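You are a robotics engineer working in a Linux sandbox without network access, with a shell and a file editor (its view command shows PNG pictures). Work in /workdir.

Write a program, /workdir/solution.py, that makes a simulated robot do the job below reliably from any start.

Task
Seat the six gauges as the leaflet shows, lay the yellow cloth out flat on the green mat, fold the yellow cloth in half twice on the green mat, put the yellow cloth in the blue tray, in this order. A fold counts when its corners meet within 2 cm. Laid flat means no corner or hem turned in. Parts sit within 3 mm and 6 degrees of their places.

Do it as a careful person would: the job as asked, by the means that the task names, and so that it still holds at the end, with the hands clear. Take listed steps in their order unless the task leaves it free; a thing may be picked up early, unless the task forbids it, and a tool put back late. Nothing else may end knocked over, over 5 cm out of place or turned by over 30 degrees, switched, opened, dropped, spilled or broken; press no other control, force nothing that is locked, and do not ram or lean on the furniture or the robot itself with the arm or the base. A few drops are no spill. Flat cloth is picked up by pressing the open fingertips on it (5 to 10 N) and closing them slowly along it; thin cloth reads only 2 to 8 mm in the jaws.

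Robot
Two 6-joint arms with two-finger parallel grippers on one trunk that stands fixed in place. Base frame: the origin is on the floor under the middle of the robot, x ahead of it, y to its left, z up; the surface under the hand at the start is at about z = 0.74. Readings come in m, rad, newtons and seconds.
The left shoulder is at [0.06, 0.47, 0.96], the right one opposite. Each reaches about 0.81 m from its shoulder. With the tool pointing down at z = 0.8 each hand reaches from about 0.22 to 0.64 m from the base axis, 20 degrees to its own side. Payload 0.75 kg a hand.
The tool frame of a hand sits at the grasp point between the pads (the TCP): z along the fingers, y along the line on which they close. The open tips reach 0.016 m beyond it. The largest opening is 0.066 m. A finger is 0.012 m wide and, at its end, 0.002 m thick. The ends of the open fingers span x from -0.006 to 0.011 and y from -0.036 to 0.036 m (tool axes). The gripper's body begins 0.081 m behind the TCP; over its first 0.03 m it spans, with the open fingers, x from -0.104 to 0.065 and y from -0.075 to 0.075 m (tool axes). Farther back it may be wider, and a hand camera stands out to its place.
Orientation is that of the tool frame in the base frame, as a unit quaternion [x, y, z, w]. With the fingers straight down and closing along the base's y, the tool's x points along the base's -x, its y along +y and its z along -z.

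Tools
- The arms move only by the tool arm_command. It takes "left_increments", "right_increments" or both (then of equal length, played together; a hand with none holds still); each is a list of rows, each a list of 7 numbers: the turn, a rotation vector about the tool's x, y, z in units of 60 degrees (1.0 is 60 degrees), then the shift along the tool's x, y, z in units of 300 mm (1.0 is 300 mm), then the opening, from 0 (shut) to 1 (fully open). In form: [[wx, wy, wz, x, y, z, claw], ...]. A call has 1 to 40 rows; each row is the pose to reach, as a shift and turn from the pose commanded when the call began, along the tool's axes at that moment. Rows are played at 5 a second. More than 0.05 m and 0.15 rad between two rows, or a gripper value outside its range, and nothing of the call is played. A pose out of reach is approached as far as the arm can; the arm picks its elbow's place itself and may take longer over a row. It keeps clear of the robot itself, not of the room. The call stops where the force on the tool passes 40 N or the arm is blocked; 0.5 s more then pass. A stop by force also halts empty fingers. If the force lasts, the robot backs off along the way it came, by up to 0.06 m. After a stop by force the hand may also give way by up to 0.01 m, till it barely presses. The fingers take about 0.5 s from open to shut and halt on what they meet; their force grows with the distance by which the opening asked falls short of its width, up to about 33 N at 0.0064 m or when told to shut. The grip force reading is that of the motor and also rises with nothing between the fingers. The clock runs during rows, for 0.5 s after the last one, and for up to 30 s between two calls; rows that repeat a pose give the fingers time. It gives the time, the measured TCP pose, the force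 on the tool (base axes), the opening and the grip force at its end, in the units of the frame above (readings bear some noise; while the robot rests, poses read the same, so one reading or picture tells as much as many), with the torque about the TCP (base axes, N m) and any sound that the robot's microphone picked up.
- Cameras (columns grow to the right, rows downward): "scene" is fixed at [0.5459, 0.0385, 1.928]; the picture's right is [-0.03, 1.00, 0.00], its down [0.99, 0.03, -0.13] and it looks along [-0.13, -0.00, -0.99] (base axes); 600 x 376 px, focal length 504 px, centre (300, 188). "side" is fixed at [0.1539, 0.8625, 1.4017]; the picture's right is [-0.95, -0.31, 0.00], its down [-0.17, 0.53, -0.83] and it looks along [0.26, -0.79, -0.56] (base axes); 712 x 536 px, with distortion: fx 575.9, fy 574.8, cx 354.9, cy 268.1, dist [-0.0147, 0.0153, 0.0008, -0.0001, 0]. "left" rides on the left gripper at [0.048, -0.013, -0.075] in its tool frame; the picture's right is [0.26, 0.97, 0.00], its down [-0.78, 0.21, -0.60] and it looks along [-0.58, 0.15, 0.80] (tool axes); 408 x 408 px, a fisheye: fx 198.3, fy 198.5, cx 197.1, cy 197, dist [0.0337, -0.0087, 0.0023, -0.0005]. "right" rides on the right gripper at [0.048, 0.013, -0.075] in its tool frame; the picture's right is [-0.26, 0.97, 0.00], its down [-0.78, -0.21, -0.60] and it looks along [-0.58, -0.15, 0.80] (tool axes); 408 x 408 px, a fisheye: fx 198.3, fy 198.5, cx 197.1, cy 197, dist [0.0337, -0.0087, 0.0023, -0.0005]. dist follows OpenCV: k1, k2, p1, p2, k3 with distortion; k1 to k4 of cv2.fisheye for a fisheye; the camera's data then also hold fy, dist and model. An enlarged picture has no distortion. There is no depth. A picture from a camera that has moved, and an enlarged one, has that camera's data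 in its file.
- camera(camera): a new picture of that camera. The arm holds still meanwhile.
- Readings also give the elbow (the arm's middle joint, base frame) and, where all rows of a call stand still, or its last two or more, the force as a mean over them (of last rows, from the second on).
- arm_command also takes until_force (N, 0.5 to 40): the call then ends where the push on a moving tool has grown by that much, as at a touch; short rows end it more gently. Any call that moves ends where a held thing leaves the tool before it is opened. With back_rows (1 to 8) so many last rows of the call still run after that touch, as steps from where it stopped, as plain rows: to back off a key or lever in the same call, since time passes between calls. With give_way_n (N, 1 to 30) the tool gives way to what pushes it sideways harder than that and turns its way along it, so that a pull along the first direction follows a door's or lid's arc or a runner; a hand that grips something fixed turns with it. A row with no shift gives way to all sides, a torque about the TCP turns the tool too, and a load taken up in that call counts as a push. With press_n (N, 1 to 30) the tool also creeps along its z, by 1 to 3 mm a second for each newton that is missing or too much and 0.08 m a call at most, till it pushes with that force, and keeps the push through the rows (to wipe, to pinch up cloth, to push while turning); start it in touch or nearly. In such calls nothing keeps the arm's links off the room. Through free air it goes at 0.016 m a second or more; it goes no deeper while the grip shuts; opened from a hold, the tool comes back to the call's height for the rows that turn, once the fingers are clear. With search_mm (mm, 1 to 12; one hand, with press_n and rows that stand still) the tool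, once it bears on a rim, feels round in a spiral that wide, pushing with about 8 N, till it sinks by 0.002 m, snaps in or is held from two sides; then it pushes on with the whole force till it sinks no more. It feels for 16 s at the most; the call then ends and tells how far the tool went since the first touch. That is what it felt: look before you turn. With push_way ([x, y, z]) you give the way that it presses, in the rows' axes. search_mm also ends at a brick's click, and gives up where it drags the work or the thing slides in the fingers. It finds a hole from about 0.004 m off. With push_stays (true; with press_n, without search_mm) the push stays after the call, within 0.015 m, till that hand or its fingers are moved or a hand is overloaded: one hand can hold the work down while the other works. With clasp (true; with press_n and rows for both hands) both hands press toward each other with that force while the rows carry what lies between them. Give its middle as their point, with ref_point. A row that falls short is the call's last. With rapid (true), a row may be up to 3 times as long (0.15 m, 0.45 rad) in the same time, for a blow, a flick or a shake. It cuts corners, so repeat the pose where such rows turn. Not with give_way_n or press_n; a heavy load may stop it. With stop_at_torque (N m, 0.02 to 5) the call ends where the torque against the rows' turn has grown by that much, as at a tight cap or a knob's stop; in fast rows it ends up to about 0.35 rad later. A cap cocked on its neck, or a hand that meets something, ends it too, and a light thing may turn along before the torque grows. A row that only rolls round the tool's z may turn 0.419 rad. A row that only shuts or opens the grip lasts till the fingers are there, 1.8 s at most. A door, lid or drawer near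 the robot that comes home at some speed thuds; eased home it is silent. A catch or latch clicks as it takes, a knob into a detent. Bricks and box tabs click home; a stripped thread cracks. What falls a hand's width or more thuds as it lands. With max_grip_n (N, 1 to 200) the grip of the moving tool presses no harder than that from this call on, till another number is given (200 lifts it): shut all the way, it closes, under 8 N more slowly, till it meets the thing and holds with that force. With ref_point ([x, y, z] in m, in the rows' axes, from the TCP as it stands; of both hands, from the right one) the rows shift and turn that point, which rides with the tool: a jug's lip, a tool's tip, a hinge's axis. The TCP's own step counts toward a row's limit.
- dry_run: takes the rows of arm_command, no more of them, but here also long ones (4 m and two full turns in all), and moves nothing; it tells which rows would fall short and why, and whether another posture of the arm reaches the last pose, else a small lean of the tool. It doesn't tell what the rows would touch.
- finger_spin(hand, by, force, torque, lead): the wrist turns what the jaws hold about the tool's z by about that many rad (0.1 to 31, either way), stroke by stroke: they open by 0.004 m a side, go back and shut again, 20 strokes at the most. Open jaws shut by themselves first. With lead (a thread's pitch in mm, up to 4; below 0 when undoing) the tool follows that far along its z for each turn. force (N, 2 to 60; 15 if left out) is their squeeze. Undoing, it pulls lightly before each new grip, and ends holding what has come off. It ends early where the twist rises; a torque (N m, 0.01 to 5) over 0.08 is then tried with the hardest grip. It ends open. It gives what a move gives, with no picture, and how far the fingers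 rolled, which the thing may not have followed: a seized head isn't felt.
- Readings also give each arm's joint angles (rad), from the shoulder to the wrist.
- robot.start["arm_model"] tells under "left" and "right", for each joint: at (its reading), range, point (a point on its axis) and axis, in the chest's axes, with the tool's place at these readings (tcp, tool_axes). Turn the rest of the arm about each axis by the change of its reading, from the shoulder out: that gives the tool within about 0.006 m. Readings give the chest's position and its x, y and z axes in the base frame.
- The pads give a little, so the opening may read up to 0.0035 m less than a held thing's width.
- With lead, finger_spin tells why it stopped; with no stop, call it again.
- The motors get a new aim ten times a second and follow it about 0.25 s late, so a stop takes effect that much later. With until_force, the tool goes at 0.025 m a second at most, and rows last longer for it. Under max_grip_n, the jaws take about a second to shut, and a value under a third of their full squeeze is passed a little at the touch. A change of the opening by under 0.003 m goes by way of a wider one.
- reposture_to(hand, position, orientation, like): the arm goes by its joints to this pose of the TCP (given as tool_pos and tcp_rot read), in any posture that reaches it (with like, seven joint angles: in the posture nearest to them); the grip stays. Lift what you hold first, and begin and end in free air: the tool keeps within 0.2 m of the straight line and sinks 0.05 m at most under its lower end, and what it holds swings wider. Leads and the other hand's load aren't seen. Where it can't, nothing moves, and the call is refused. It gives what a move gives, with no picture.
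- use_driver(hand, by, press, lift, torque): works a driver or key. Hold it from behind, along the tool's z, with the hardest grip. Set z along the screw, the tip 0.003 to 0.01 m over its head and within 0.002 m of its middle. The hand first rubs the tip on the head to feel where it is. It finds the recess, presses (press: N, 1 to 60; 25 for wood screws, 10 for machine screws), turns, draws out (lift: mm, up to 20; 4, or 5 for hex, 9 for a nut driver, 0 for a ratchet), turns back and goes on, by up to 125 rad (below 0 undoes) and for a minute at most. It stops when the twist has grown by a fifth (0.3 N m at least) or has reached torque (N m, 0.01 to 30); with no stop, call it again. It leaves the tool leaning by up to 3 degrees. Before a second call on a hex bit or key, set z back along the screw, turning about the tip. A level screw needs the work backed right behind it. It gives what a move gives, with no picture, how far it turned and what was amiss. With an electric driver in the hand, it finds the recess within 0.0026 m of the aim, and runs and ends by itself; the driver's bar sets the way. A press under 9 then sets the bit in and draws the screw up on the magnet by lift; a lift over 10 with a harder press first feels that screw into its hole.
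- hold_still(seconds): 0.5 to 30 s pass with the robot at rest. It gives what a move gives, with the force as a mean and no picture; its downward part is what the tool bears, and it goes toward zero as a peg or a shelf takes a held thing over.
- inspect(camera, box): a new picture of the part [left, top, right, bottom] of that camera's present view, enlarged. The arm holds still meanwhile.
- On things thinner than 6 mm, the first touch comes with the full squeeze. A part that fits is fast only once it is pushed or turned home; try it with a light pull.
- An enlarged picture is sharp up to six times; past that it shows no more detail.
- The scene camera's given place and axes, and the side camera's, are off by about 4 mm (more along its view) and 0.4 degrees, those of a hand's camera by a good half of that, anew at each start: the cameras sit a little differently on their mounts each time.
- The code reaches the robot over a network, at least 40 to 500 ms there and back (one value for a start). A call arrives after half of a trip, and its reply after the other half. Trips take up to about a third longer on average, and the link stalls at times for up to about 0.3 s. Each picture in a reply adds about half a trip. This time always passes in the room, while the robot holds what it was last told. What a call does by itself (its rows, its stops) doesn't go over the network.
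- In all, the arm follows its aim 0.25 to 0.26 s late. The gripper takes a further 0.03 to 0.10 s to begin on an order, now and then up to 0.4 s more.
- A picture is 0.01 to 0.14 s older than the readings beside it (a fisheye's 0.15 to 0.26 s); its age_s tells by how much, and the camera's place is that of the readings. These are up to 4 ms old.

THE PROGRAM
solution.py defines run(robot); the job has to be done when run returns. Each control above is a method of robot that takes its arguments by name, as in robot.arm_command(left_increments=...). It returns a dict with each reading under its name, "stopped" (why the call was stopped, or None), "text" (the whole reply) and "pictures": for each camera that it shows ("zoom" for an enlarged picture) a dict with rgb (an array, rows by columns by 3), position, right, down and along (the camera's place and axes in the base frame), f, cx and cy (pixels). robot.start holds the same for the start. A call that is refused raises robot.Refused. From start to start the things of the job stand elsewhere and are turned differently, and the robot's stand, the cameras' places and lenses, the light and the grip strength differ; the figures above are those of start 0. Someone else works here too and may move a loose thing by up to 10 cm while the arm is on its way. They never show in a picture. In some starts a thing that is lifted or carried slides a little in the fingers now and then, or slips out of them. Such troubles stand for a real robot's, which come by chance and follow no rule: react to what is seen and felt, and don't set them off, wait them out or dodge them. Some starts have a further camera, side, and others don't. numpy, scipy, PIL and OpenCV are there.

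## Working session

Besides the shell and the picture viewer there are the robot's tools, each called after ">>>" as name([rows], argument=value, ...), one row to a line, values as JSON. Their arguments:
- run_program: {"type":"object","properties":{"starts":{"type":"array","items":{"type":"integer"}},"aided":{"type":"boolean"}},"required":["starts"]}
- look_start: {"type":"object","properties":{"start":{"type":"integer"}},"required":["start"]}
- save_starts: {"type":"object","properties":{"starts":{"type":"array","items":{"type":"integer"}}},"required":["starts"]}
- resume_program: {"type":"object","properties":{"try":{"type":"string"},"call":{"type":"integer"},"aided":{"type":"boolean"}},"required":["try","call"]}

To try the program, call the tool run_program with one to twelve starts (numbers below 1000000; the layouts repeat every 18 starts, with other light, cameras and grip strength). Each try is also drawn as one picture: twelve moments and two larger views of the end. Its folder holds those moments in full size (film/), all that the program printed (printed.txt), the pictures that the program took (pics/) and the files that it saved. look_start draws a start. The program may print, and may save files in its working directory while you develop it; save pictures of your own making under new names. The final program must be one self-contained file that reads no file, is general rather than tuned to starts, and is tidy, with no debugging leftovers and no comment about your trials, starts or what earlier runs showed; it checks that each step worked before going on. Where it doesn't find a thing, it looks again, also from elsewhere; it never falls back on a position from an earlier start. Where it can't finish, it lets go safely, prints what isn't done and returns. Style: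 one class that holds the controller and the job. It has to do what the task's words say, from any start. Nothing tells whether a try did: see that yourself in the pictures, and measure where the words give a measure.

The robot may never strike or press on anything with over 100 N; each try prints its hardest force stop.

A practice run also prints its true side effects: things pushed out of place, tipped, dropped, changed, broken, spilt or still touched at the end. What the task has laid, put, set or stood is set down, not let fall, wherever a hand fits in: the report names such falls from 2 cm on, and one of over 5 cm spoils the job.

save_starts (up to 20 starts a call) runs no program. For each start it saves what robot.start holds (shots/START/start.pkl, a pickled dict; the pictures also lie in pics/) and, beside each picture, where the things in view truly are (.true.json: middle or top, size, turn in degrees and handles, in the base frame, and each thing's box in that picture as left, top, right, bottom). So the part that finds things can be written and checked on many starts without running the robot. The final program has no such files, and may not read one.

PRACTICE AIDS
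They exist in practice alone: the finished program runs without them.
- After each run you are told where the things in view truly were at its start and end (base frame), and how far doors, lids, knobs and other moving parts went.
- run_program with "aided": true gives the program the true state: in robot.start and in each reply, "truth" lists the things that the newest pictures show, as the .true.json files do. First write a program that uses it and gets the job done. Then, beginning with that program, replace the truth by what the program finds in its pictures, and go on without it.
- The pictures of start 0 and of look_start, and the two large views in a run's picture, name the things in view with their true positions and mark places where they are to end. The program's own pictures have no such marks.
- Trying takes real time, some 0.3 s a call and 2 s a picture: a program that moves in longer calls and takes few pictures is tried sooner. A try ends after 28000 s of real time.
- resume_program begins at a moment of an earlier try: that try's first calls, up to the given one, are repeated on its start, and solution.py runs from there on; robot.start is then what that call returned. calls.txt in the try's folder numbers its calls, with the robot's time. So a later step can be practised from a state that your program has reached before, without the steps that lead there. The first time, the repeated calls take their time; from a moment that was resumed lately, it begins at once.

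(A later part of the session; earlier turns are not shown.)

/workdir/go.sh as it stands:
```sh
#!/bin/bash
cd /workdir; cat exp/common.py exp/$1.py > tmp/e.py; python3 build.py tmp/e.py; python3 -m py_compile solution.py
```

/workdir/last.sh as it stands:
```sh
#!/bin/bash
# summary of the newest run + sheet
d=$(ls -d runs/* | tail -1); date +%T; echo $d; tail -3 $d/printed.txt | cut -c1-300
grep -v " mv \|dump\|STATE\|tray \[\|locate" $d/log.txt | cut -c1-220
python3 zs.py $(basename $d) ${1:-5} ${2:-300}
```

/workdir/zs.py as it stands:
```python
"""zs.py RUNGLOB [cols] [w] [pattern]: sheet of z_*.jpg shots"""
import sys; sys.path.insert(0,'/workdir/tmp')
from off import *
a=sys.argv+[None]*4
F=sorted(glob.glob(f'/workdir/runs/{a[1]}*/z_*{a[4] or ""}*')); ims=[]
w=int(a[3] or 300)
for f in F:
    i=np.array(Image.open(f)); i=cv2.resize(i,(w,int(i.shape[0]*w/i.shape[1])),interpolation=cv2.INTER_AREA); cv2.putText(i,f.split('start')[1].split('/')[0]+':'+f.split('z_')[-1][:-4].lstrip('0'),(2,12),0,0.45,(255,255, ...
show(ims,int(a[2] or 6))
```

```bash
cd /workdir; echo '{"state":"078_start55/state_b1.pkl"}' > tmp/variant.json; ./go.sh e55; cat exp/e55.py; cat src/p6_fold.py
```

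```text
def run(robot):
    import json
    v=json.load(open('/workdir/tmp/variant.json'))
    j=adopt(robot,'/workdir/runs/'+v['state']); j.pics=True
    if not v.get('half'):
        j.fold_once(j.look_at_cloth())
    for k in range(3):
        c=look(j,'h',0.17); corners(j,'half'); j.log(*j.measure(c,0)[1:]); j.save_state('half%d'%k)
        s,a=j.layer_offsets(c)
        if np.abs(s-HEM_STEP).max()<0.0045 and abs(a)<0.007 or k==2: break
        j.slide_layer(c,s,a)
    j.fold_again(c)
    c=look(j,'q',0.12); corners(j,'quarter'); j.log(*j.measure(c,0)[1:]); j.save_state('quarter')
#BEGIN CONSTANTS
HEM_STEP = 0.01
HEM_DEPTH = 0.006
STRIPE_STEP = 0.0745
STRIPE_BIAS = 0.0025
TWO_LAYERS = 0.0042
LONG_REACH = 0.576
DRAPE_CURVE = ((0.17, 0.15, 10), (0.15, 0.118, 15), (0.08, 0.088, 20), (0.035, 0.045, 25), (0, 0.013, 30))
TRAY_CURVE = ((0.1, 0.27), (0.1, 0.215), (0.07, 0.175), (0.005, 0.115), (-0.05, 0.06), (-0.085, 0.022))
#END CONSTANTS
    # ---------------------------------------------------------------- folding the cloth and putting it away

    def stripe_near(self, view, point, across, reach=0.018, span=0.025):
        """How far from a point, in the direction across, one of the cloth's red stripes runs, or None."""
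        slides, runs = np.arange(-0.04, 0.0401, MAP_STEP), np.arange(-span, span, MAP_STEP)
        points = point[:2] + slides[:, None, None] * across + runs[:, None] * [-across[1], across[0]]
        cells = np.moveaxis((points - view["origin"]) / MAP_STEP, -1, 0)
        inside = ndimage.map_coordinates(cv2.erode(view["mask"].astype(np.uint8), disc(3)), cells, order=0) > 0
        red = ndimage.map_coordinates(self.tints(view["image"])[0], cells, order=1)
        sums, counts = (red * inside).sum(1), inside.sum(1) + 1e-6
        fine, coarse = (ndimage.gaussian_filter1d(sums, sigma) / ndimage.gaussian_filter1d(counts, sigma) for sigma in (1.5, 7))
        peaks = (fine - coarse) * (np.abs(slides) < reach) * (counts > 8)
        self.log("stripe", slides[peaks.argmax()], peaks.max())  #dbg
        return slides[peaks.argmax()] if peaks.max() > 0.012 else None

    @staticmethod
    def edge_near(view, point, outward):
        """Where the cloth's outline truly runs at about this point of one of its sides."""
        outs, runs = np.arange(-0.03, 0.0301, MAP_STEP), np.arange(-0.022, 0.0221, MAP_STEP)
        points = point[:2] + outs[:, None, None] * outward + runs[:, None] * [-outward[1], outward[0]]
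        inside = ndimage.map_coordinates(view["mask"].astype(np.uint8), np.moveaxis((points - view["origin"]) / MAP_STEP, -1, 0), order=0) > 0
        ends = [outs[column].max() for column in inside.T if column.any()]
        return point[:2] + outward * (np.median(ends) if ends else 0)

    def find_stripe_bias(self, cloth):
        """Notes how far ahead and to the left of the flat cloth's middle its stripes cross."""
        corners = self.corners_of(cloth, 0)
        middle, ahead = corners.mean(0), unit(corners[2:].sum(0) - corners[:2].sum(0))
        axes = np.array([ahead, [-ahead[1], ahead[0]]])
        slides = [[self.stripe_near(cloth, middle + part * STRIPE_STEP * across, across, 0.015, 0.12) or 0 for part in (-1, 1)] for across in axes]
        self.stripe_bias = np.clip(1.5 * np.mean(slides, 1), -STRIPE_BIAS, STRIPE_BIAS)
        self.log("BIAS", np.array(slides) * 1e3, self.stripe_bias * 1e3)  #dbg

    def middle_of_side(self, cloth, first, last):
        """Where the middle stripe meets the side between two corners in anticlockwise order, and the side's outward direction."""
        along = unit(last - first)
        outward = np.array([along[1], -along[0]])
        point = self.edge_near(cloth, (first + last) / 2, outward)
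        return point + along * (self.stripe_near(cloth, point - 0.025 * outward, along) or 0), outward

    def pinch_half_line(self, poses, bias, force, hem=None):
        """Pinches the cloth with both hands, each set on its half line by the stripe that its own camera shows, less a bias.
        If the outward direction of a hem is given, the far hand is also set on the very edge of it."""
        for hand, picture in self.hover_over(poses).items():
            place, axes = poses[hand]["to"], poses[hand]["axes"]
            point, across = at(place + axes @ [TIP_CORNER, 0, TIP_LENGTH], MAT_Z + 0.003), unit(axes[:2, 1])
            view = self.glance(hand, picture, point)
            shift = across * (self.stripe_near(view, point, across, 0.012) or 0) - bias
            if hem is not None and hand == self.far_hand():
                self.log("hem depth", (self.edge_near(view, point, hem) - point[:2]) @ hem * 1e3)  #dbg
            self.log("recentre", hand, shift * 1e3)  #dbg
            poses[hand]["to"] = place + at(shift, 0)
        self.touch_down(poses)
        self.gather(poses, force)
        self.check_hold(*HANDS)

    def plan_drape(self, poses, crease):
        """Routes that lift the cloth by two pinches, so that it hangs double, and draw it in until its crease is at a place."""
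        hold = self.hold_of(poses)

        def step(middle, height, facing, tilt):
            axes = {hand: turn([0, -np.radians(tilt), 0]) @ turn(-UP * np.radians(hold.yaw)) @ poses[hand]["axes"] for hand in HANDS}
            return self.abreast(hold._replace(span=0.99 * hold.span, axes=axes), [(middle, MAT_Z + height, facing)], 0.012)

        start = crease + [DRAPE_CURVE[0][0], 0]
        steps = [step(hold.middle + part * (start - hold.middle), 0.155, (1 - turned) * hold.yaw, 10 * turned)
                 for part, turned in ((0.1, 0.08), (0.4, 0.35), (0.75, 0.7))]
        steps += [self.first_feasible(lambda tilt: step(crease + [back, 0], height, 0, tilt), range(most, -1, -5))
                  for back, height, most in DRAPE_CURVE]
        return {hand: [step[hand][0] for step in steps] for hand in HANDS}

    def far_hand(self):
        """The hand on whose side the strip is laid, so that it can reach across it."""
        return HANDS[int(self.mat[1] < 0)]

    def crease_place(self, play, aside):
        """Where a crease is laid: near the mat's near edge, and this far to the far hand's side if the play on the mat allows."""
        return np.array([max(self.mat[0] - 0.172, 0.33), np.clip(aside * SIDE[self.far_hand()], self.mat[1] - play, self.mat[1] + play)])

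    def drape(self, routes):
        self.trace_corners("pinched")  #dbg
        self.move(pace=0.02, rest=4, **{hand: route[:4] for hand, route in routes.items()})
        self.check_hold(*HANDS)
        self.trace_corners("hanging")  #dbg
        self.move(pace=0.02, **{hand: route[4:] for hand, route in routes.items()})
        self.let_go(*HANDS)

    def fold_once(self, cloth):
        """Folds the flat cloth along its half line, into a strip whose crease faces the robot."""
        corners, poses = self.corners_of(cloth, 0), {}
        across = unit(corners[0] + corners[3] - corners[1] - corners[2])
        for hand, side in zip(HANDS, ([3, 0], [1, 2])):
            point, outward = self.middle_of_side(cloth, *corners[side])
            poses[hand] = self.plan_pinch(hand, point - 0.014 * outward, heading(across) - 90, heading(-outward))[1]
        if not all(poses.values()):
            raise Trouble("the cloth's half line is out of reach")
        routes = self.plan_drape(poses, self.crease_place(0.038, 0.08))
        self.find_stripe_bias(cloth)
        self.pinch_half_line(poses, self.stripe_bias[0] * way(heading(across) - 90), LIGHT_GRIP)
        self.drape(routes)

    def layer_offsets(self, cloth):
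        """How far the strip's upper layer falls short of the lower one at its left and right end, and how far
        to the left it lies. The stripes on the upper layer tell."""
        corners = self.corners_of(cloth, 0)
        along = unit(corners[0] - corners[1])
        outward, parts, shorts = np.array([along[1], -along[0]]), np.array([0.125, 0.375, 0.625, 0.875]), []
        for part in parts:
            crease, hem = (self.edge_near(cloth, left + part * (right - left), sign * outward)
                           for left, right, sign in ((*corners[:2], -1), (*corners[:1:-1], 1)))
            slide = self.stripe_near(cloth, hem - (STRIPE_STEP - self.stripe_bias[0] + 0.015) * outward, -outward, 0.025)
            if slide is None:
                raise Trouble("the folded cloth does not show its stripes")
            overhang = max(0, 2 * (hem - crease) @ outward - CLOTH_SIDE - 0.002) if slide < -0.011 else 0
            shorts.append(slide + 0.015 - overhang)
        middle = corners[2:].mean(0) + 0.04 * unit(corners[:2].sum(0) - corners[2:].sum(0)) + self.stripe_bias[1] * along
        aside = self.stripe_near(cloth, middle, along, 0.025, 0.02) or 0
        self.log("OFFSETS", np.array(shorts) * 1e3, np.polyval(np.polyfit(parts, shorts, 1), [0, 1]) * 1e3, 2.6 * aside * 1e3)  #dbg
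        return np.polyval(np.polyfit(parts, shorts, 1), [0, 1]), 2.6 * aside

    def slide_layer(self, cloth, shorts, aside):
        """Drags the strip's upper layer with pressing fingertips until the lower hem just stands out as a hold."""
        corners, poses, shifts = self.corners_of(cloth, 0), {}, {}
        yaw = heading(corners[0] - corners[1]) - 90
        for hand, part in zip(HANDS, (0.2, 0.8)):
            excess = np.interp(part, [0, 1], shorts) - HEM_STEP
            point = corners[0] + part * (corners[1] - corners[0]) + (0.1 if excess > 0 else 0.06) * way(yaw)
            poses[hand] = self.plan_pinch(hand, point, yaw + 90, yaw)[1]
            shifts[hand] = excess * way(yaw) - aside * way(yaw + 90)
        if not all(poses.values()):
            raise Trouble("the folded cloth is out of reach")
        self.hover_over(poses)
        self.touch_down(poses, 4)
        self.press(4, **{hand: [{"by": at(shift, 0)}, {"rows": 2}] for hand, shift in shifts.items()})
        self.lift_off(*HANDS)

    def plan_edge_pinch(self, hand, point, yaw, least_pitch):
        """A pinch that closes square to a heading and leans along it, with the fingertips' lower corners at a point."""
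        for aside, pitch in itertools.product((0, 4, 8), range(least_pitch, max(least_pitch + 5, 33), 2)):
            axes = tool_axes(yaw - aside * SIDE[hand], pitch)
            place = at(point, MAT_Z) - axes @ [TIP_CORNER, 0, TIP_LENGTH]
            if self.stretch(hand, place, axes)[0] < LONG_REACH:
                return {"to": place, "axes": axes, "claw": PINCH_OPENING / MAX_OPENING}
        raise Trouble("the middle of the folded cloth is out of reach")

    def plan_second_fold(self, cloth):
        """Pinches at the middles of the strip's long sides, and routes to fold it by them. The far fingertips stand on the
        lower hem and lean over the upper one, so that both rise between them."""
        corners, far = self.corners_of(cloth, 0), self.far_hand()
        (crease, inward), (hem, outward) = self.middle_of_side(cloth, *corners[:2]), self.middle_of_side(cloth, *corners[2:])
        yaw = heading(outward - inward)
        poses = {hand: self.plan_edge_pinch(hand, hem - HEM_DEPTH * outward, yaw, 24) if hand == far else
                 self.plan_edge_pinch(hand, crease - 0.007 * inward, yaw, 42) for hand in HANDS}
        self.log("GAP", self.hand_gap([(pose["to"], pose["axes"]) for pose in poses.values()]), *[round(np.degrees(np.arccos(-pose["axes"][2, 2]))) for pose in poses.values()])  #dbg
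        return poses, self.plan_drape(poses, self.crease_place(0.11, 0.08)), yaw

    def fold_again(self, cloth):
        """Folds the strip across its middle."""
        poses, routes, yaw = self.plan_second_fold(cloth)
        self.pinch_half_line(poses, self.stripe_bias[1] * way(yaw + 90), 10, way(yaw))
        self.drape(routes)

    def put_away(self, cloth):
        """Takes the folded cloth by its closed corner, with a finger at each side of it, and draws it down into the tray."""
        tip, corner = self.corners_of(cloth, 0)[[0, 2]]
        middle, yaw = self.tray
        pose = self.within_reach("right", at(corner + 0.025 * unit(tip - corner), MAT_Z), tool_axes(heading(corner - tip)), LONG_REACH)
        lift = [self.within_reach("right", at(corner + part * (tip - corner), MAT_Z + height), pose["axes"])
                for part, height in ((0.3, 0.1), (0.6, 0.18), (0.8, 0.27))]
        lay = [self.within_reach("right", at(middle + far * way(yaw + 135), MAT_Z + height), tool_axes(yaw - 45)) for far, height in TRAY_CURVE]
        self.pinch({"right": dict(pose, claw=1.0)}, FIRM_GRIP, attempts=1)
        self.move(pace=0.025, right=lift)
        self.check_hold("right")
        self.trace_side("up", at(cloth["middle"], 0.9), 0.15)  #dbg
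        self.move(pace=0.03, rest=4, right=lay[:2])
        self.check_hold("right")
        self.trace_corners("hanging")  #dbg
        self.move(pace=0.02, right=lay[2:])
        self.let_go("right")
```

>>> resume_program(try="078_start55", call=290, aided=true)

```text
start 55: the program crashed; ended at 631 s after 70 calls; force stops 0; side effects: gauge cloth is still touched; picture: runs/122_start55/film.png
truly, at the start (base frame, m): green plug gauge middle [0.341, 0.231, 0.778], turned -74.0 degrees; orange plug gauge middle [0.33, 0.326, 0.778], turned -102.0 degrees; blue plug gauge middle [0.43, 0.564, 0.778], turned 67.0 degrees; black plug gauge middle [0.47, 0.445, 0.778], turned -1.0 degrees; small ring gauge middle [0.372, 0.417, 0.748], turned -155.0 degrees; large ring gauge middle [0.526, 0.507, 0.75], turned 5.0 degrees; yellow cloth middle [0.414, -0.378, 0.759], its own corners [[0.354, -0.329, 0.765], [0.393, -0.428, 0.742], [0.354, -0.422, 0.741], [0.449, -0.274, 0.741]], 19% lying open; green mat top [0.511, 0.02, 0.743], turned 90.0 degrees; cloth tray top [0.636, -0.315, 0.744], turned -90.0 degrees; gauge stand middle [0.586, 0.355, 0.762], turned -90.0 degrees; blue tray middle [0.636, -0.315, 0.755], turned -90.0 degrees
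truly, at the end (base frame, m): green plug gauge middle [0.614, 0.43, 0.792], turned 6.0 degrees; orange plug gauge middle [0.615, 0.382, 0.792], turned -141.0 degrees; blue plug gauge middle [0.616, 0.331, 0.792], turned 80.0 degrees; black plug gauge middle [0.617, 0.279, 0.792], turned -47.0 degrees; small ring gauge middle [0.56, 0.4, 0.778], turned -152.0 degrees; large ring gauge middle [0.561, 0.308, 0.78], turned -27.0 degrees; yellow cloth middle [0.437, 0.071, 0.762], its own corners [[0.508, 0.14, 0.756], [0.497, 0.13, 0.753], [0.488, 0.149, 0.745], [0.478, 0.139, 0.744]], 23% lying open; green mat top [0.511, 0.02, 0.743], turned 90.0 degrees; cloth tray top [0.636, -0.315, 0.744], turned -90.0 degrees; gauge stand middle [0.585, 0.353, 0.762], turned -89.0 degrees; blue tray middle [0.636, -0.315, 0.755], turned -90.0 degrees
Traceback (most recent call last):
  File "solution.py", line 2020, in run
    j.fold_again(c)
    ~~~~~~~~~~~~^^^
  File "solution.py", line 1866, in fold_again
    self.drape(routes)
    ~~~~~~~~~~^^^^^^^^
  File "solution.py", line 1790, in drape
    self.move(pace=0.02, **{hand: route[4:] for hand, route in routes.items()})
    ~~~~~~~~~^^^^^^^^^^^^^^^^^^^^^^^^^^^^^^^^^^^^^^^^^^^^^^^^^^^^^^^^^^^^^^^^^^
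  File "solution.py", line 315, in move
    self.play(aims, rest, options or {})
    ~~~~~~~~~^^^^^^^^^^^^^^^^^^^^^^^^^^^
  File "solution.py", line 346, in play
    raise Trouble(self.reading["stopped"] or "a pose is out of reach")
<run_path>.Trouble: a pose is out of reach
```

```bash
cd /workdir; ./last.sh 7 270 | grep -v " stripe "
```

```text
09:39:22
runs/122_start55
  File "solution.py", line 346, in play
    raise Trouble(self.reading["stopped"] or "a pose is out of reach")
<run_path>.Trouble: a pose is out of reach
[c3 t536 w1] BIAS [[-3. -3.] [ 1. 1.]] [-2.5 1.5]
[c6 t541 w5] recentre left [ 2.5 -0.1]
[c6 t541 w5] recentre right [ 3.5 -0.2]
[c14 t552 w22] PINCH l3.0mm/3N r3.0mm/3N
[c17 t552 w24] K pinched 0.88 [123, -185, 2] [-130, -173, 1] [-117, 122, 1] [140, 109, 1]
[c19 t557 w31] K hanging 0.1 [19, -110, 19] [14, -109, 27] [-2, 180, 14] [15, 180, 17]
[c27 t571 w49] CLOTH h area 0.4964 rect [153.3 300.3] 1 mid [-0.1043 0.0404]
[c27 t571 w49] TRUE 0.5 0.763 gaps [ 11. 294. 294. 291. 291. 2.] z [20. 14. 1. 3.]
[c30 t571 w51] K half 0.5 [-37, -110, 20] [-46, -107, 14] [-30, 183, 1] [-30, 183, 3]
[c30 t571 w51] [0.2957 0.1482 0.2975 0.1509] [0.0003 0.001 0.0079 0.0065]
[c30 t571 w51] OFFSETS [-1. 0. 0. 0.] [-0.85 0.35] 9.021e-14
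[c40 t588 w76] CLOTH h area 0.4938 rect [154.5 300.4] 0 mid [-0.1053 0.0404]
[c40 t588 w76] TRUE 0.51 0.76 gaps [ 5. 294. 292. 292. 290. 8.] z [17. 14. 2. 3.]
[c42 t588 w77] K half 0.51 [-44, -110, 17] [-47, -108, 14] [-30, 183, 2] [-38, 182, 3]
[c42 t588 w77] [0.2943 0.1492 0.297 0.1484] [0.0002 0.0006 0.0137 0.0037]
[c42 t588 w77] OFFSETS [4. 5. 5. 5.] [4.2 5.4] 9.021e-14
[c52 t604 w95] CLOTH h area 0.4932 rect [155.4 300.4] 0 mid [-0.1054 0.0406]
[c52 t604 w95] TRUE 0.51 0.76 gaps [ 5. 293. 291. 291. 289. 9.] z [17. 14. 2. 3.]
[c54 t604 w97] K half 0.51 [-45, -109, 17] [-48, -107, 14] [-30, 183, 2] [-39, 182, 3]
[c54 t604 w97] [0.2932 0.148 0.2971 0.1483] [0.001 0.0017 0.0131 0.0042]
[c54 t604 w97] OFFSETS [6. 7. 8. 5.] [6.9 6.1] 9.021e-14
[c54 t604 w97] GAP 0.02019 24 42
[c57 t609 w101] hem depth 6
[c57 t609 w101] recentre left [ 0.001 -1.5 ]
[c57 t609 w101] recentre right [ 0. -4.5]
[c64 t621 w122] PINCH l2.3mm/11N r2.3mm/11N
[c67 t621 w125] K pinched 0.45 [-44, -95, 17] [-46, -93, 14] [-20, 163, 1] [-31, 162, 3]
[c69 t628 w140] K hanging 0.1 [33, 114, 27] [26, 104, 23] [-16, 122, 13] [-33, 109, 18]
```

View /workdir/tmp/sheet.png

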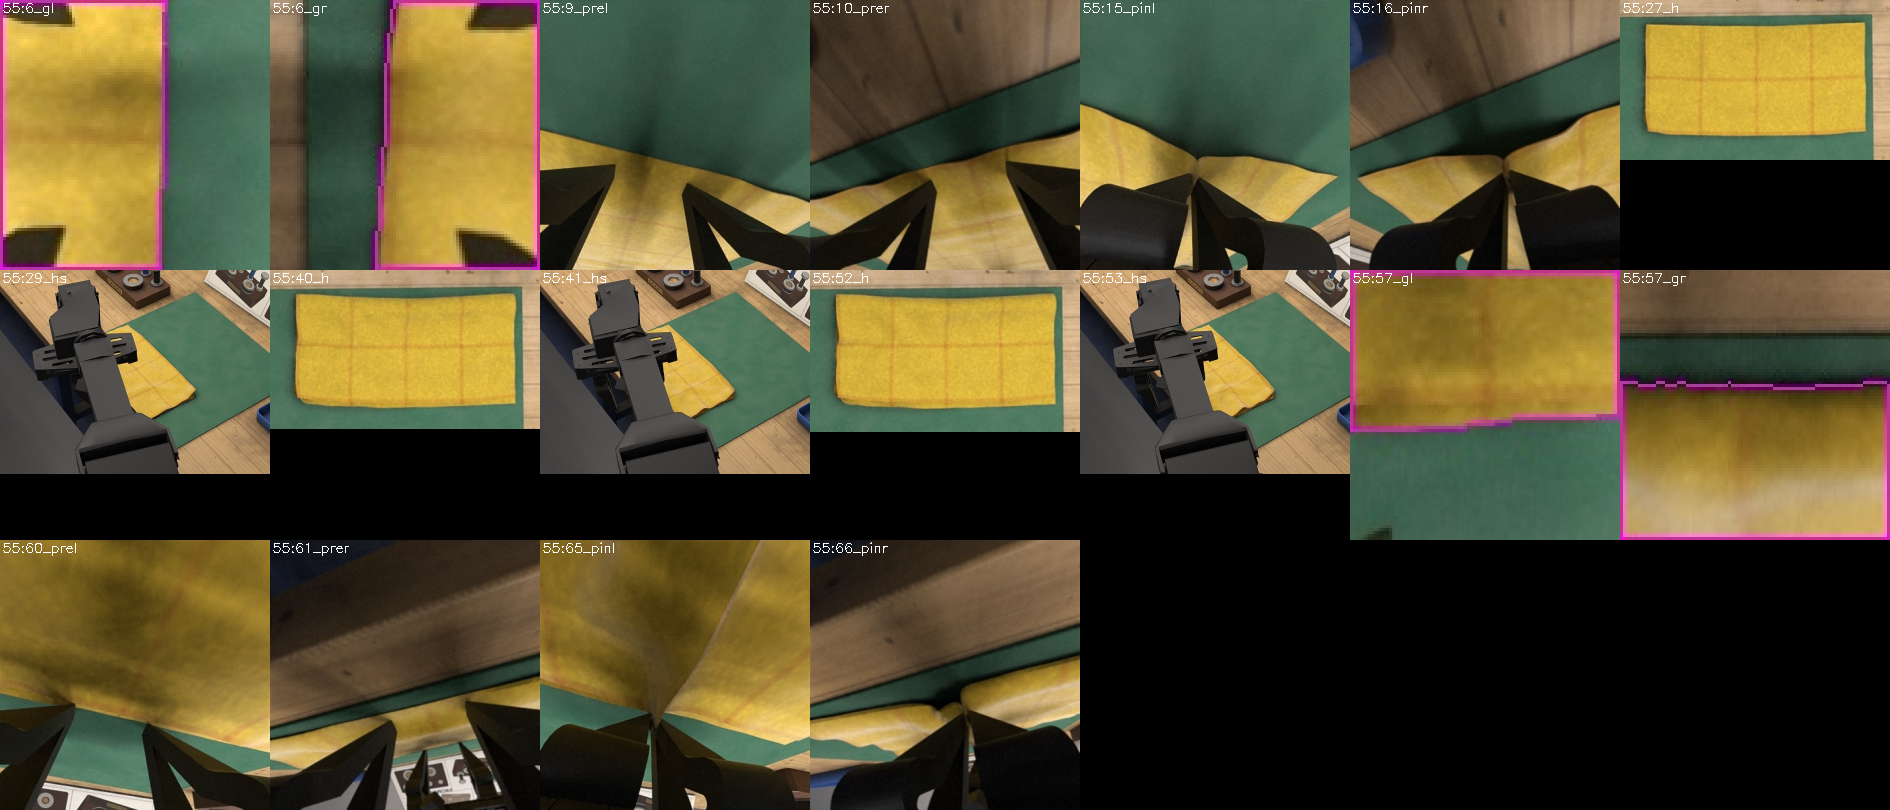

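```bash
cd /workdir; tail -n 4 runs/122_start55/calls.txt | cut -c1-900; sed -n '/def move/,/def resume/p' src/p1_arm.py; sed -n '/def abreast/,/def first_feasible/p' src/p5_cloth.py
```

```text
357 621.9 s camera
358 627.5 s arm_command
359 627.9 s camera
360 630.5 s arm_command
    def move(self, pace=0.035, rest=1, options=None, **routes):
        """Moves one or both hands through waypoints. A waypoint may give a place (to), a shift (by),
        an orientation (axes), an opening (claw) and a least number of rows."""
        routes = {hand: route if isinstance(route, list) else [route] for hand, route in routes.items()}
        paths, aims, ends = self.plan(routes, pace), {}, {}
        for hand, path in paths.items():
            joints, slide = self.joints[hand], self.slide[hand]
            aims[hand] = [(*self.aim[hand], self.claw[hand])]
            for place, axes, claw in path:
                before, joints = joints, self.inverse(hand, place - self.offset[hand], axes, joints)
                if abs(joints[3]) > max(2.3, abs(before[3])):
                    raise Trouble(f"the {hand} wrist would have to flip")
                slide = np.clip(slide + (joints - before) / 0.002, -1, 1)
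                aims[hand].append((*self.forward(hand, joints + self.lag(hand, joints, slide))[:2], claw))
            ends[hand] = joints, slide, path[-1][:2]
        for hand in paths:
            self.joints[hand], self.slide[hand], self.goal[hand] = ends[hand]
        self.play(aims, rest, options or {})

    def play(self, aims, rest, options):
        """Sends motor aims as rows; it is trouble if they are stopped or end far from the goal."""
        rows = {hand: [] for hand in aims}
        for pairs in zip(*(zip(aim, aim[1:]) for aim in aims.values())):
            spins = [turn_of(start[1].T @ end[1]) for start, end in pairs]
            count = max(max(length(end[0] - start[0]) / 0.048, length(spin) / 0.145, 1.0)
                        for (start, end), spin in zip(pairs, spins))
            for hand, (start, end), spin in zip(aims, pairs, spins):
                for part in np.linspace(0, 1, int(np.ceil(count)) + 1)[1:]:
                    rows[hand].append((start[0] + part * (end[0] - start[0]), start[1] @ turn(part * spin),
                                       start[2] + part * (end[2] - start[2])))
        rows = {hand: path + path[-1:] * rest for hand, path in rows.items()}
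        for first in range(0, len(next(iter(rows.values()))), 40):
            call = {}
            for hand, path in rows.items():
                place, axes = self.aim[hand]
                call[hand + "_increments"] = [
                    np.r_[turn_of(axes.T @ row[1]) / (np.pi / 3), (row[0] - place) @ axes / 0.3,
                          np.clip(row[2], 0, 1)].tolist() for row in path[first:first + 40]]
            self.reading = self.robot.arm_command(**call, **options)
            for hand, path in rows.items():
                last = path[first:first + 40][-1]
                self.aim[hand], self.claw[hand] = last[:2], last[2]
            self.trace_call(rows, options)  #dbg
            if self.reading["stopped"] or "out of reach" in self.reading["text"]:
                short = max(length(self.pose(hand)[0] - self.goal[hand][0]) for hand in rows)
                for hand in rows:
                    self.resume(hand, exact=bool(self.reading["stopped"]))
                if self.reading["stopped"] or short > 0.025:
                    raise Trouble(self.reading["stopped"] or "a pose is out of reach")
                return

    def resume(self, hand, exact):
    def abreast(self, hold, path, gap=0.022):
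        """Routes for both hands with the cloth between them; a path lists their middle, height and heading."""
        routes = {hand: [self.within_reach(hand, at(middle + way(yaw + 90) * SIDE[hand] * hold.span / 2, z),
                                           turn(UP * np.radians(yaw)) @ hold.axes[hand]) for middle, z, yaw in path]
                  for hand in HANDS}
        if min(self.hand_gap([(pose["to"], pose["axes"]) for pose in pair]) for pair in zip(*routes.values())) < gap:
            raise Trouble("the hands would come too close")
        return routes

    @staticmethod
    def hang_path(hold, middle, yaw, z):
        """A path that peels the held cloth off the bench and turns it as it comes free."""
        return [(hold.middle + part * (middle - hold.middle), height, hold.yaw + turned * (yaw - hold.yaw))
                for part, height, turned in ((0.05, 0.87, 0.1), (0.2, 0.97, 0.35), (0.55, z, 0.75), (1, z, 1))]

    @staticmethod
    def drag_path(start, end, yaw, drop, low):
        """A path that lays cloth hanging down by drop so that its lowest hem always trails."""
        travel = length(end - start)
        return [(start + unit(end - start) * (ahead * drop + dragged * (travel - drop)), max(low, MAT_Z + height * drop), yaw)
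                for ahead, height, dragged in DRAG_CURVE]

    @staticmethod
    def first_feasible(plan, choices):
```

View /workdir/runs/122_start55/film.png

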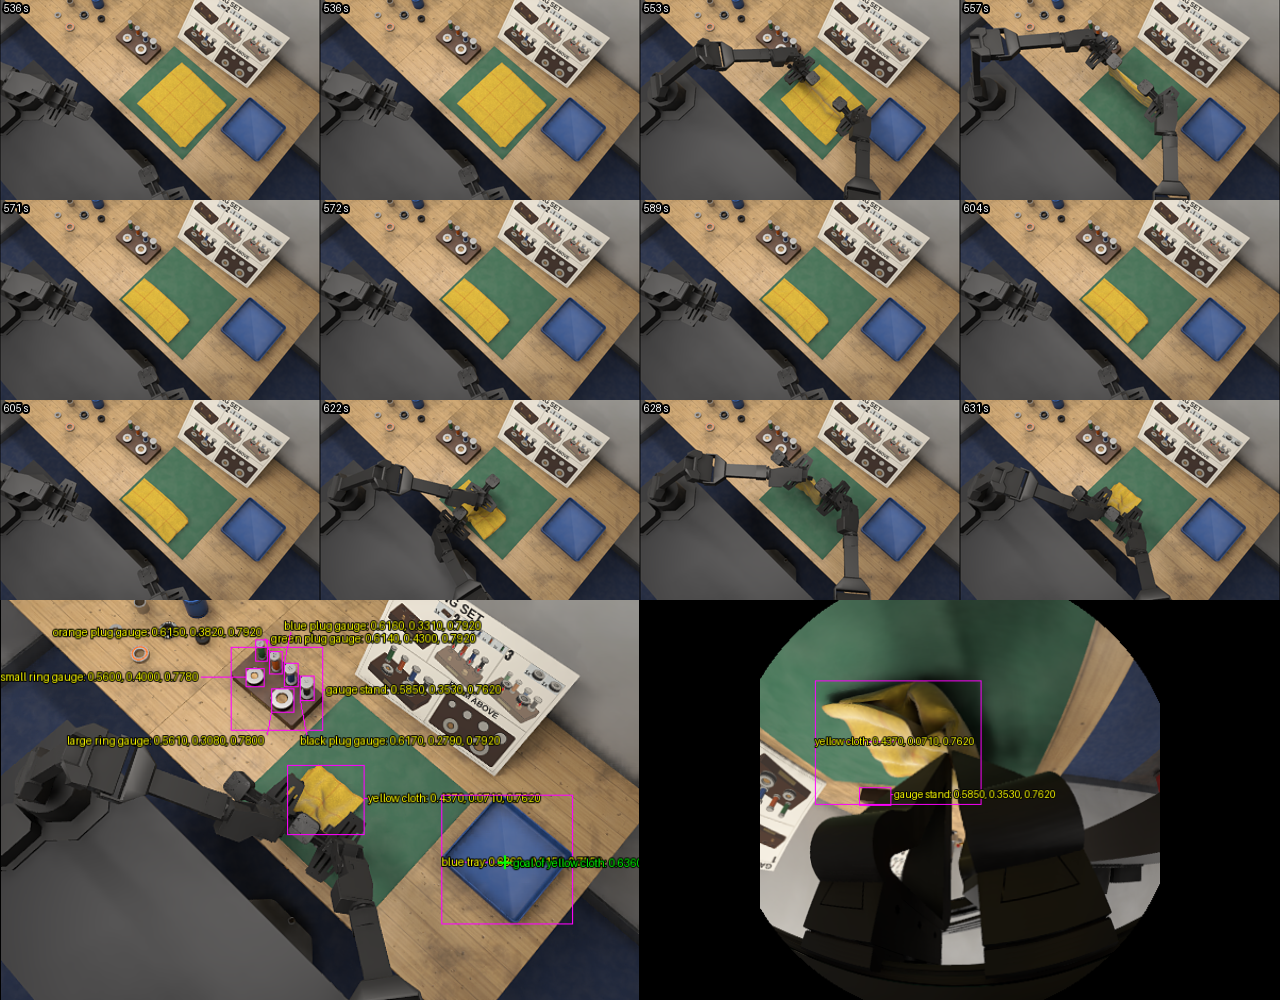

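```bash
cd /workdir; tail -n 22 runs/122_start55/printed.txt | cut -c1-330 | grep -v '^  '; sed -n '/def within_reach/,/def abreast/p' src/p5_cloth.py; sed -n '/def trace_call/,/^    def /p' src/dbg.py; sed -n '/def pat/,/^    def [a-oq-z]/p;/def plan_straddle/,/^    def /p' tmp/p6_flip_version.py; cat exp/e57.py
```

```text
Traceback (most recent call last):
<run_path>.Trouble: a pose is out of reach
    def within_reach(self, hand, point, axes, reach=0.565):
        """A waypoint for the fingertips with these axes, leant outward or inward only as far as reach demands."""
        across = at(way(self.bearing(hand, point) - 90), 0)
        for lean in sorted(range(-30, 91), key=abs):
            pose = self.tips_to(point, turn(across * np.radians(lean)) @ axes)
            distance, bend = self.stretch(hand, pose["to"], pose["axes"])
            if distance < reach and 0.38 < bend < 2.0:
                if point[2] > 0.86 or (self.clearance(pose["to"], pose["axes"], 0.03, self.around) > 0.005 and (
                        pose["to"] + self.gripper_shape(0.0) @ pose["axes"].T)[:, 2].min() > min(0.755, point[2] - 0.01)):
                    return pose
                break
        raise Trouble(f"the {hand} hand cannot reach {np.round(point, 2)}")

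    @staticmethod
    def hold_of(poses, splay=14, tilt=0):
        """How two hands will hold the cloth after these pinches: wrists splayed apart, fingers tilted outward."""
        left, right = (poses[hand]["to"] + poses[hand]["axes"] @ TIPS for hand in HANDS)
        yaw = wrap(heading(left - right) - 90)
        rolls = {hand: np.clip(wrap(heading(poses[hand]["axes"][:, 1]) - 90 - yaw + 45 * SIDE[hand]), -85, 85) - 45 * SIDE[hand]
                 for hand in HANDS}
        axes = {hand: turn([0, -np.radians(tilt), 0]) @ turn([-np.radians(splay) * SIDE[hand], 0, 0]) @ tool_axes(rolls[hand])
                for hand in HANDS}
        return Hold((left + right)[:2] / 2, yaw, length((left - right)[:2]) - 0.005, axes)

    def abreast(self, hold, path, gap=0.022):
    def trace_call(self, rows, options):
        r = self.reading
        import pickle
        with open("calls.pkl", "ab") as f:
            for h in rows: pickle.dump(dict(h=h, aim=self.inverse(h, *self.aim[h], self.read_joints(h), true=False), q=self.read_joints(h), J=self.forward(h, self.read_joints(h))[2], F=r[h + "_ft_force"], T=r[h + "_torque"], opt=options, stopped=r["stopped"]), f)
        extra = [l for l in r["text"].split("\n") if not l.startswith(("time_s", "left_", "right_", "chest", "left joints", "right joints", "stops so far"))]
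        self.log("  mv", len(next(iter(rows.values()))), *[f"{h[0]}:{np.round(self.pose(h)[0], 3).tolist()} e{np.round((self.pose(h)[0] - self.goal[h][0]) * 1e3, 1).tolist()} F{np.round(r[h + '_ft_force']).astype(int).tolist()} w{self.opening(h) * 1e3:.1f} g{r[h + '_finger_force']}".replace(", ", ",") for h in rows], *([options] if options else []), *extra)

    def trace_picture(self, camera, picture):
    def plan_straddle(self, hand, corner, inward):
        """A pinch that takes all layers at a corner: the fingers stand upright on the bench, one at each side of it."""
        point = at(corner + STRADDLE_DEPTH * way(inward), MAT_Z)
        bearing = self.bearing(hand, point)
        pose = self.within_reach(hand, point, tool_axes(bearing + wrap(inward - bearing, 180)), LONG_REACH)
        return dict(pose, claw=1.0, inward=0.003 * way(inward))

    def pat(self, hand, points):
    def pat(self, hand, points):
        """Presses folded cloth down at these points, with the fingertips a little apart."""
        route = []
        for point in points:
            pose = self.within_reach(hand, at(point, MAT_Z + 0.002), tool_axes(self.bearing(hand, point)))
            above = dict(pose, to=pose["to"] + UP * 0.055, claw=0.3)
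            route += [above, dict(pose, rows=5), {"rows": 2}, above]
        self.reach_over(hand, route[0]["to"], route[0]["axes"], 0.3)
        self.move(pace=0.025, **{hand: route})

    def fold_again(self, cloth):
def jog(j,c,v):
    k=j.corners_of(c,0); inward=unit(k[2]-k[0]); across=np.array([-inward[1],inward[0]])
    rel=(c['outline']-k[0])@np.array([inward,across]).T
    top=rel[:,0].min()
    for depth in np.arange(v['depth'],0,-0.002):
        cut=rel[rel[:,0]<top+depth+0.004,1]
        if np.ptp(cut)<v['width']: break
    j.log('JOG',depth,np.ptp(cut))
    point=k[0]+(top+depth)*inward+(cut.min()+cut.max())/2*across
    pose=dict(j.within_reach('left',at(point,MAT_Z),tool_axes(heading(inward),v['pitch'])),claw=1.0)
    N={'left':pose}
    j.hover_over(N); j.touch_down(N); j.trace_tips('pre',N)
    j.jaws(N,v['close'],rows=6); j.trace_tips('s1',N); corners(j,'shut')
    j.move(rest=1,left={"claw":0.8,"rows":3})
    j.lift_off('left',by=0.04)
def run(robot):
    import json
    v=json.load(open('/workdir/tmp/variant.json'))
    j=adopt(robot,'/workdir/runs/'+v['state']); j.pics=True
    c=j.look_at_cloth()
    for _ in range(2):
        jog(j,c,v)
        c=look(j,'q',0.12); corners(j,'quarter'); j.log(*j.measure(c,0)[1:])
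    j.put_away(c)
    c=look(j,'t',0.12); corners(j,'tray'); j.log(*j.measure(c,0)[1:])
```

```bash
cd /workdir; ls runs/122_start55 | head -40; tail -n 8 runs/122_start55/log.txt | cut -c1-700
```

```text
calls.pkl
calls.txt
d_0003_cloth.pkl
d_0027_cloth.pkl
d_0040_cloth.pkl
d_0052_cloth.pkl
film
film.png
log.txt
pics
printed.txt
solution.py
state_h.pkl
state_half0.pkl
state_half1.pkl
state_half2.pkl
z_0006_gl.jpg
z_0006_gr.jpg
z_0009_prel.jpg
z_0010_prer.jpg
z_0015_pinl.jpg
z_0016_pinr.jpg
z_0027_h.jpg
z_0029_hs.jpg
z_0040_h.jpg
z_0041_hs.jpg
z_0052_h.jpg
z_0053_hs.jpg
z_0057_gl.jpg
z_0057_gr.jpg
z_0060_prel.jpg
z_0061_prer.jpg
z_0065_pinl.jpg
z_0066_pinr.jpg
[c62 t618 w116] mv 8 l:[0.479,0.06,0.763] e[4.1,-4.7,-2.9] F[-5,7,11] w3.0 g0.2 r:[0.336,0.069,0.763] e[2.8,5.0,-2.6] F[-2,1,12] w4.0 g7.9 {'max_grip_n': 200}
[c63 t619 w118] mv 3 l:[0.479,0.06,0.763] e[4.0,-4.6,-2.9] F[-3,6,11] w2.3 g12.1 r:[0.336,0.069,0.763] e[2.8,5.0,-2.6] F[1,9,9] w3.6 g11.4 {'max_grip_n': 10}
[c64 t621 w122] mv 4 l:[0.472,0.064,0.776] e[-2.9,-0.6,-14.7] F[11,-12,-9] w2.3 g11.4 r:[0.334,0.064,0.778] e[0.7,0.3,-12.1] F[7,23,-10] w2.3 g11.2
[c64 t621 w122] PINCH l2.3mm/11N r2.3mm/11N
[c67 t621 w125] K pinched 0.45 [-44, -95, 17] [-46, -93, 14] [-20, 163, 1] [-31, 162, 3]
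[c68 t628 w139] mv 24 l:[0.495,0.144,0.906] e[-6.3,1.7,-1.6] F[-7,6,1] w2.3 g11.4 r:[0.503,0.007,0.906] e[-1.3,2.0,-0.1] F[-19,-14,0] w2.3 g11.0
[c69 t628 w140] K hanging 0.1 [33, 114, 27] [26, 104, 23] [-16, 122, 13] [-33, 109, 18]
[c70 t630 w145] mv 14 l:[0.378,0.141,0.813] e[49.0,0.6,44.0] F[5,-5,1] w2.3 g11.2 r:[0.387,0.008,0.817] e[54.1,-2.3,45.6] F[-1,-3,4] w2.3 g11.0 right hand out of reach, approached as far as the arm can: row 9 (row 9: the arm would meet the other arm; short by 0.006 m and 0.017 rad)
```

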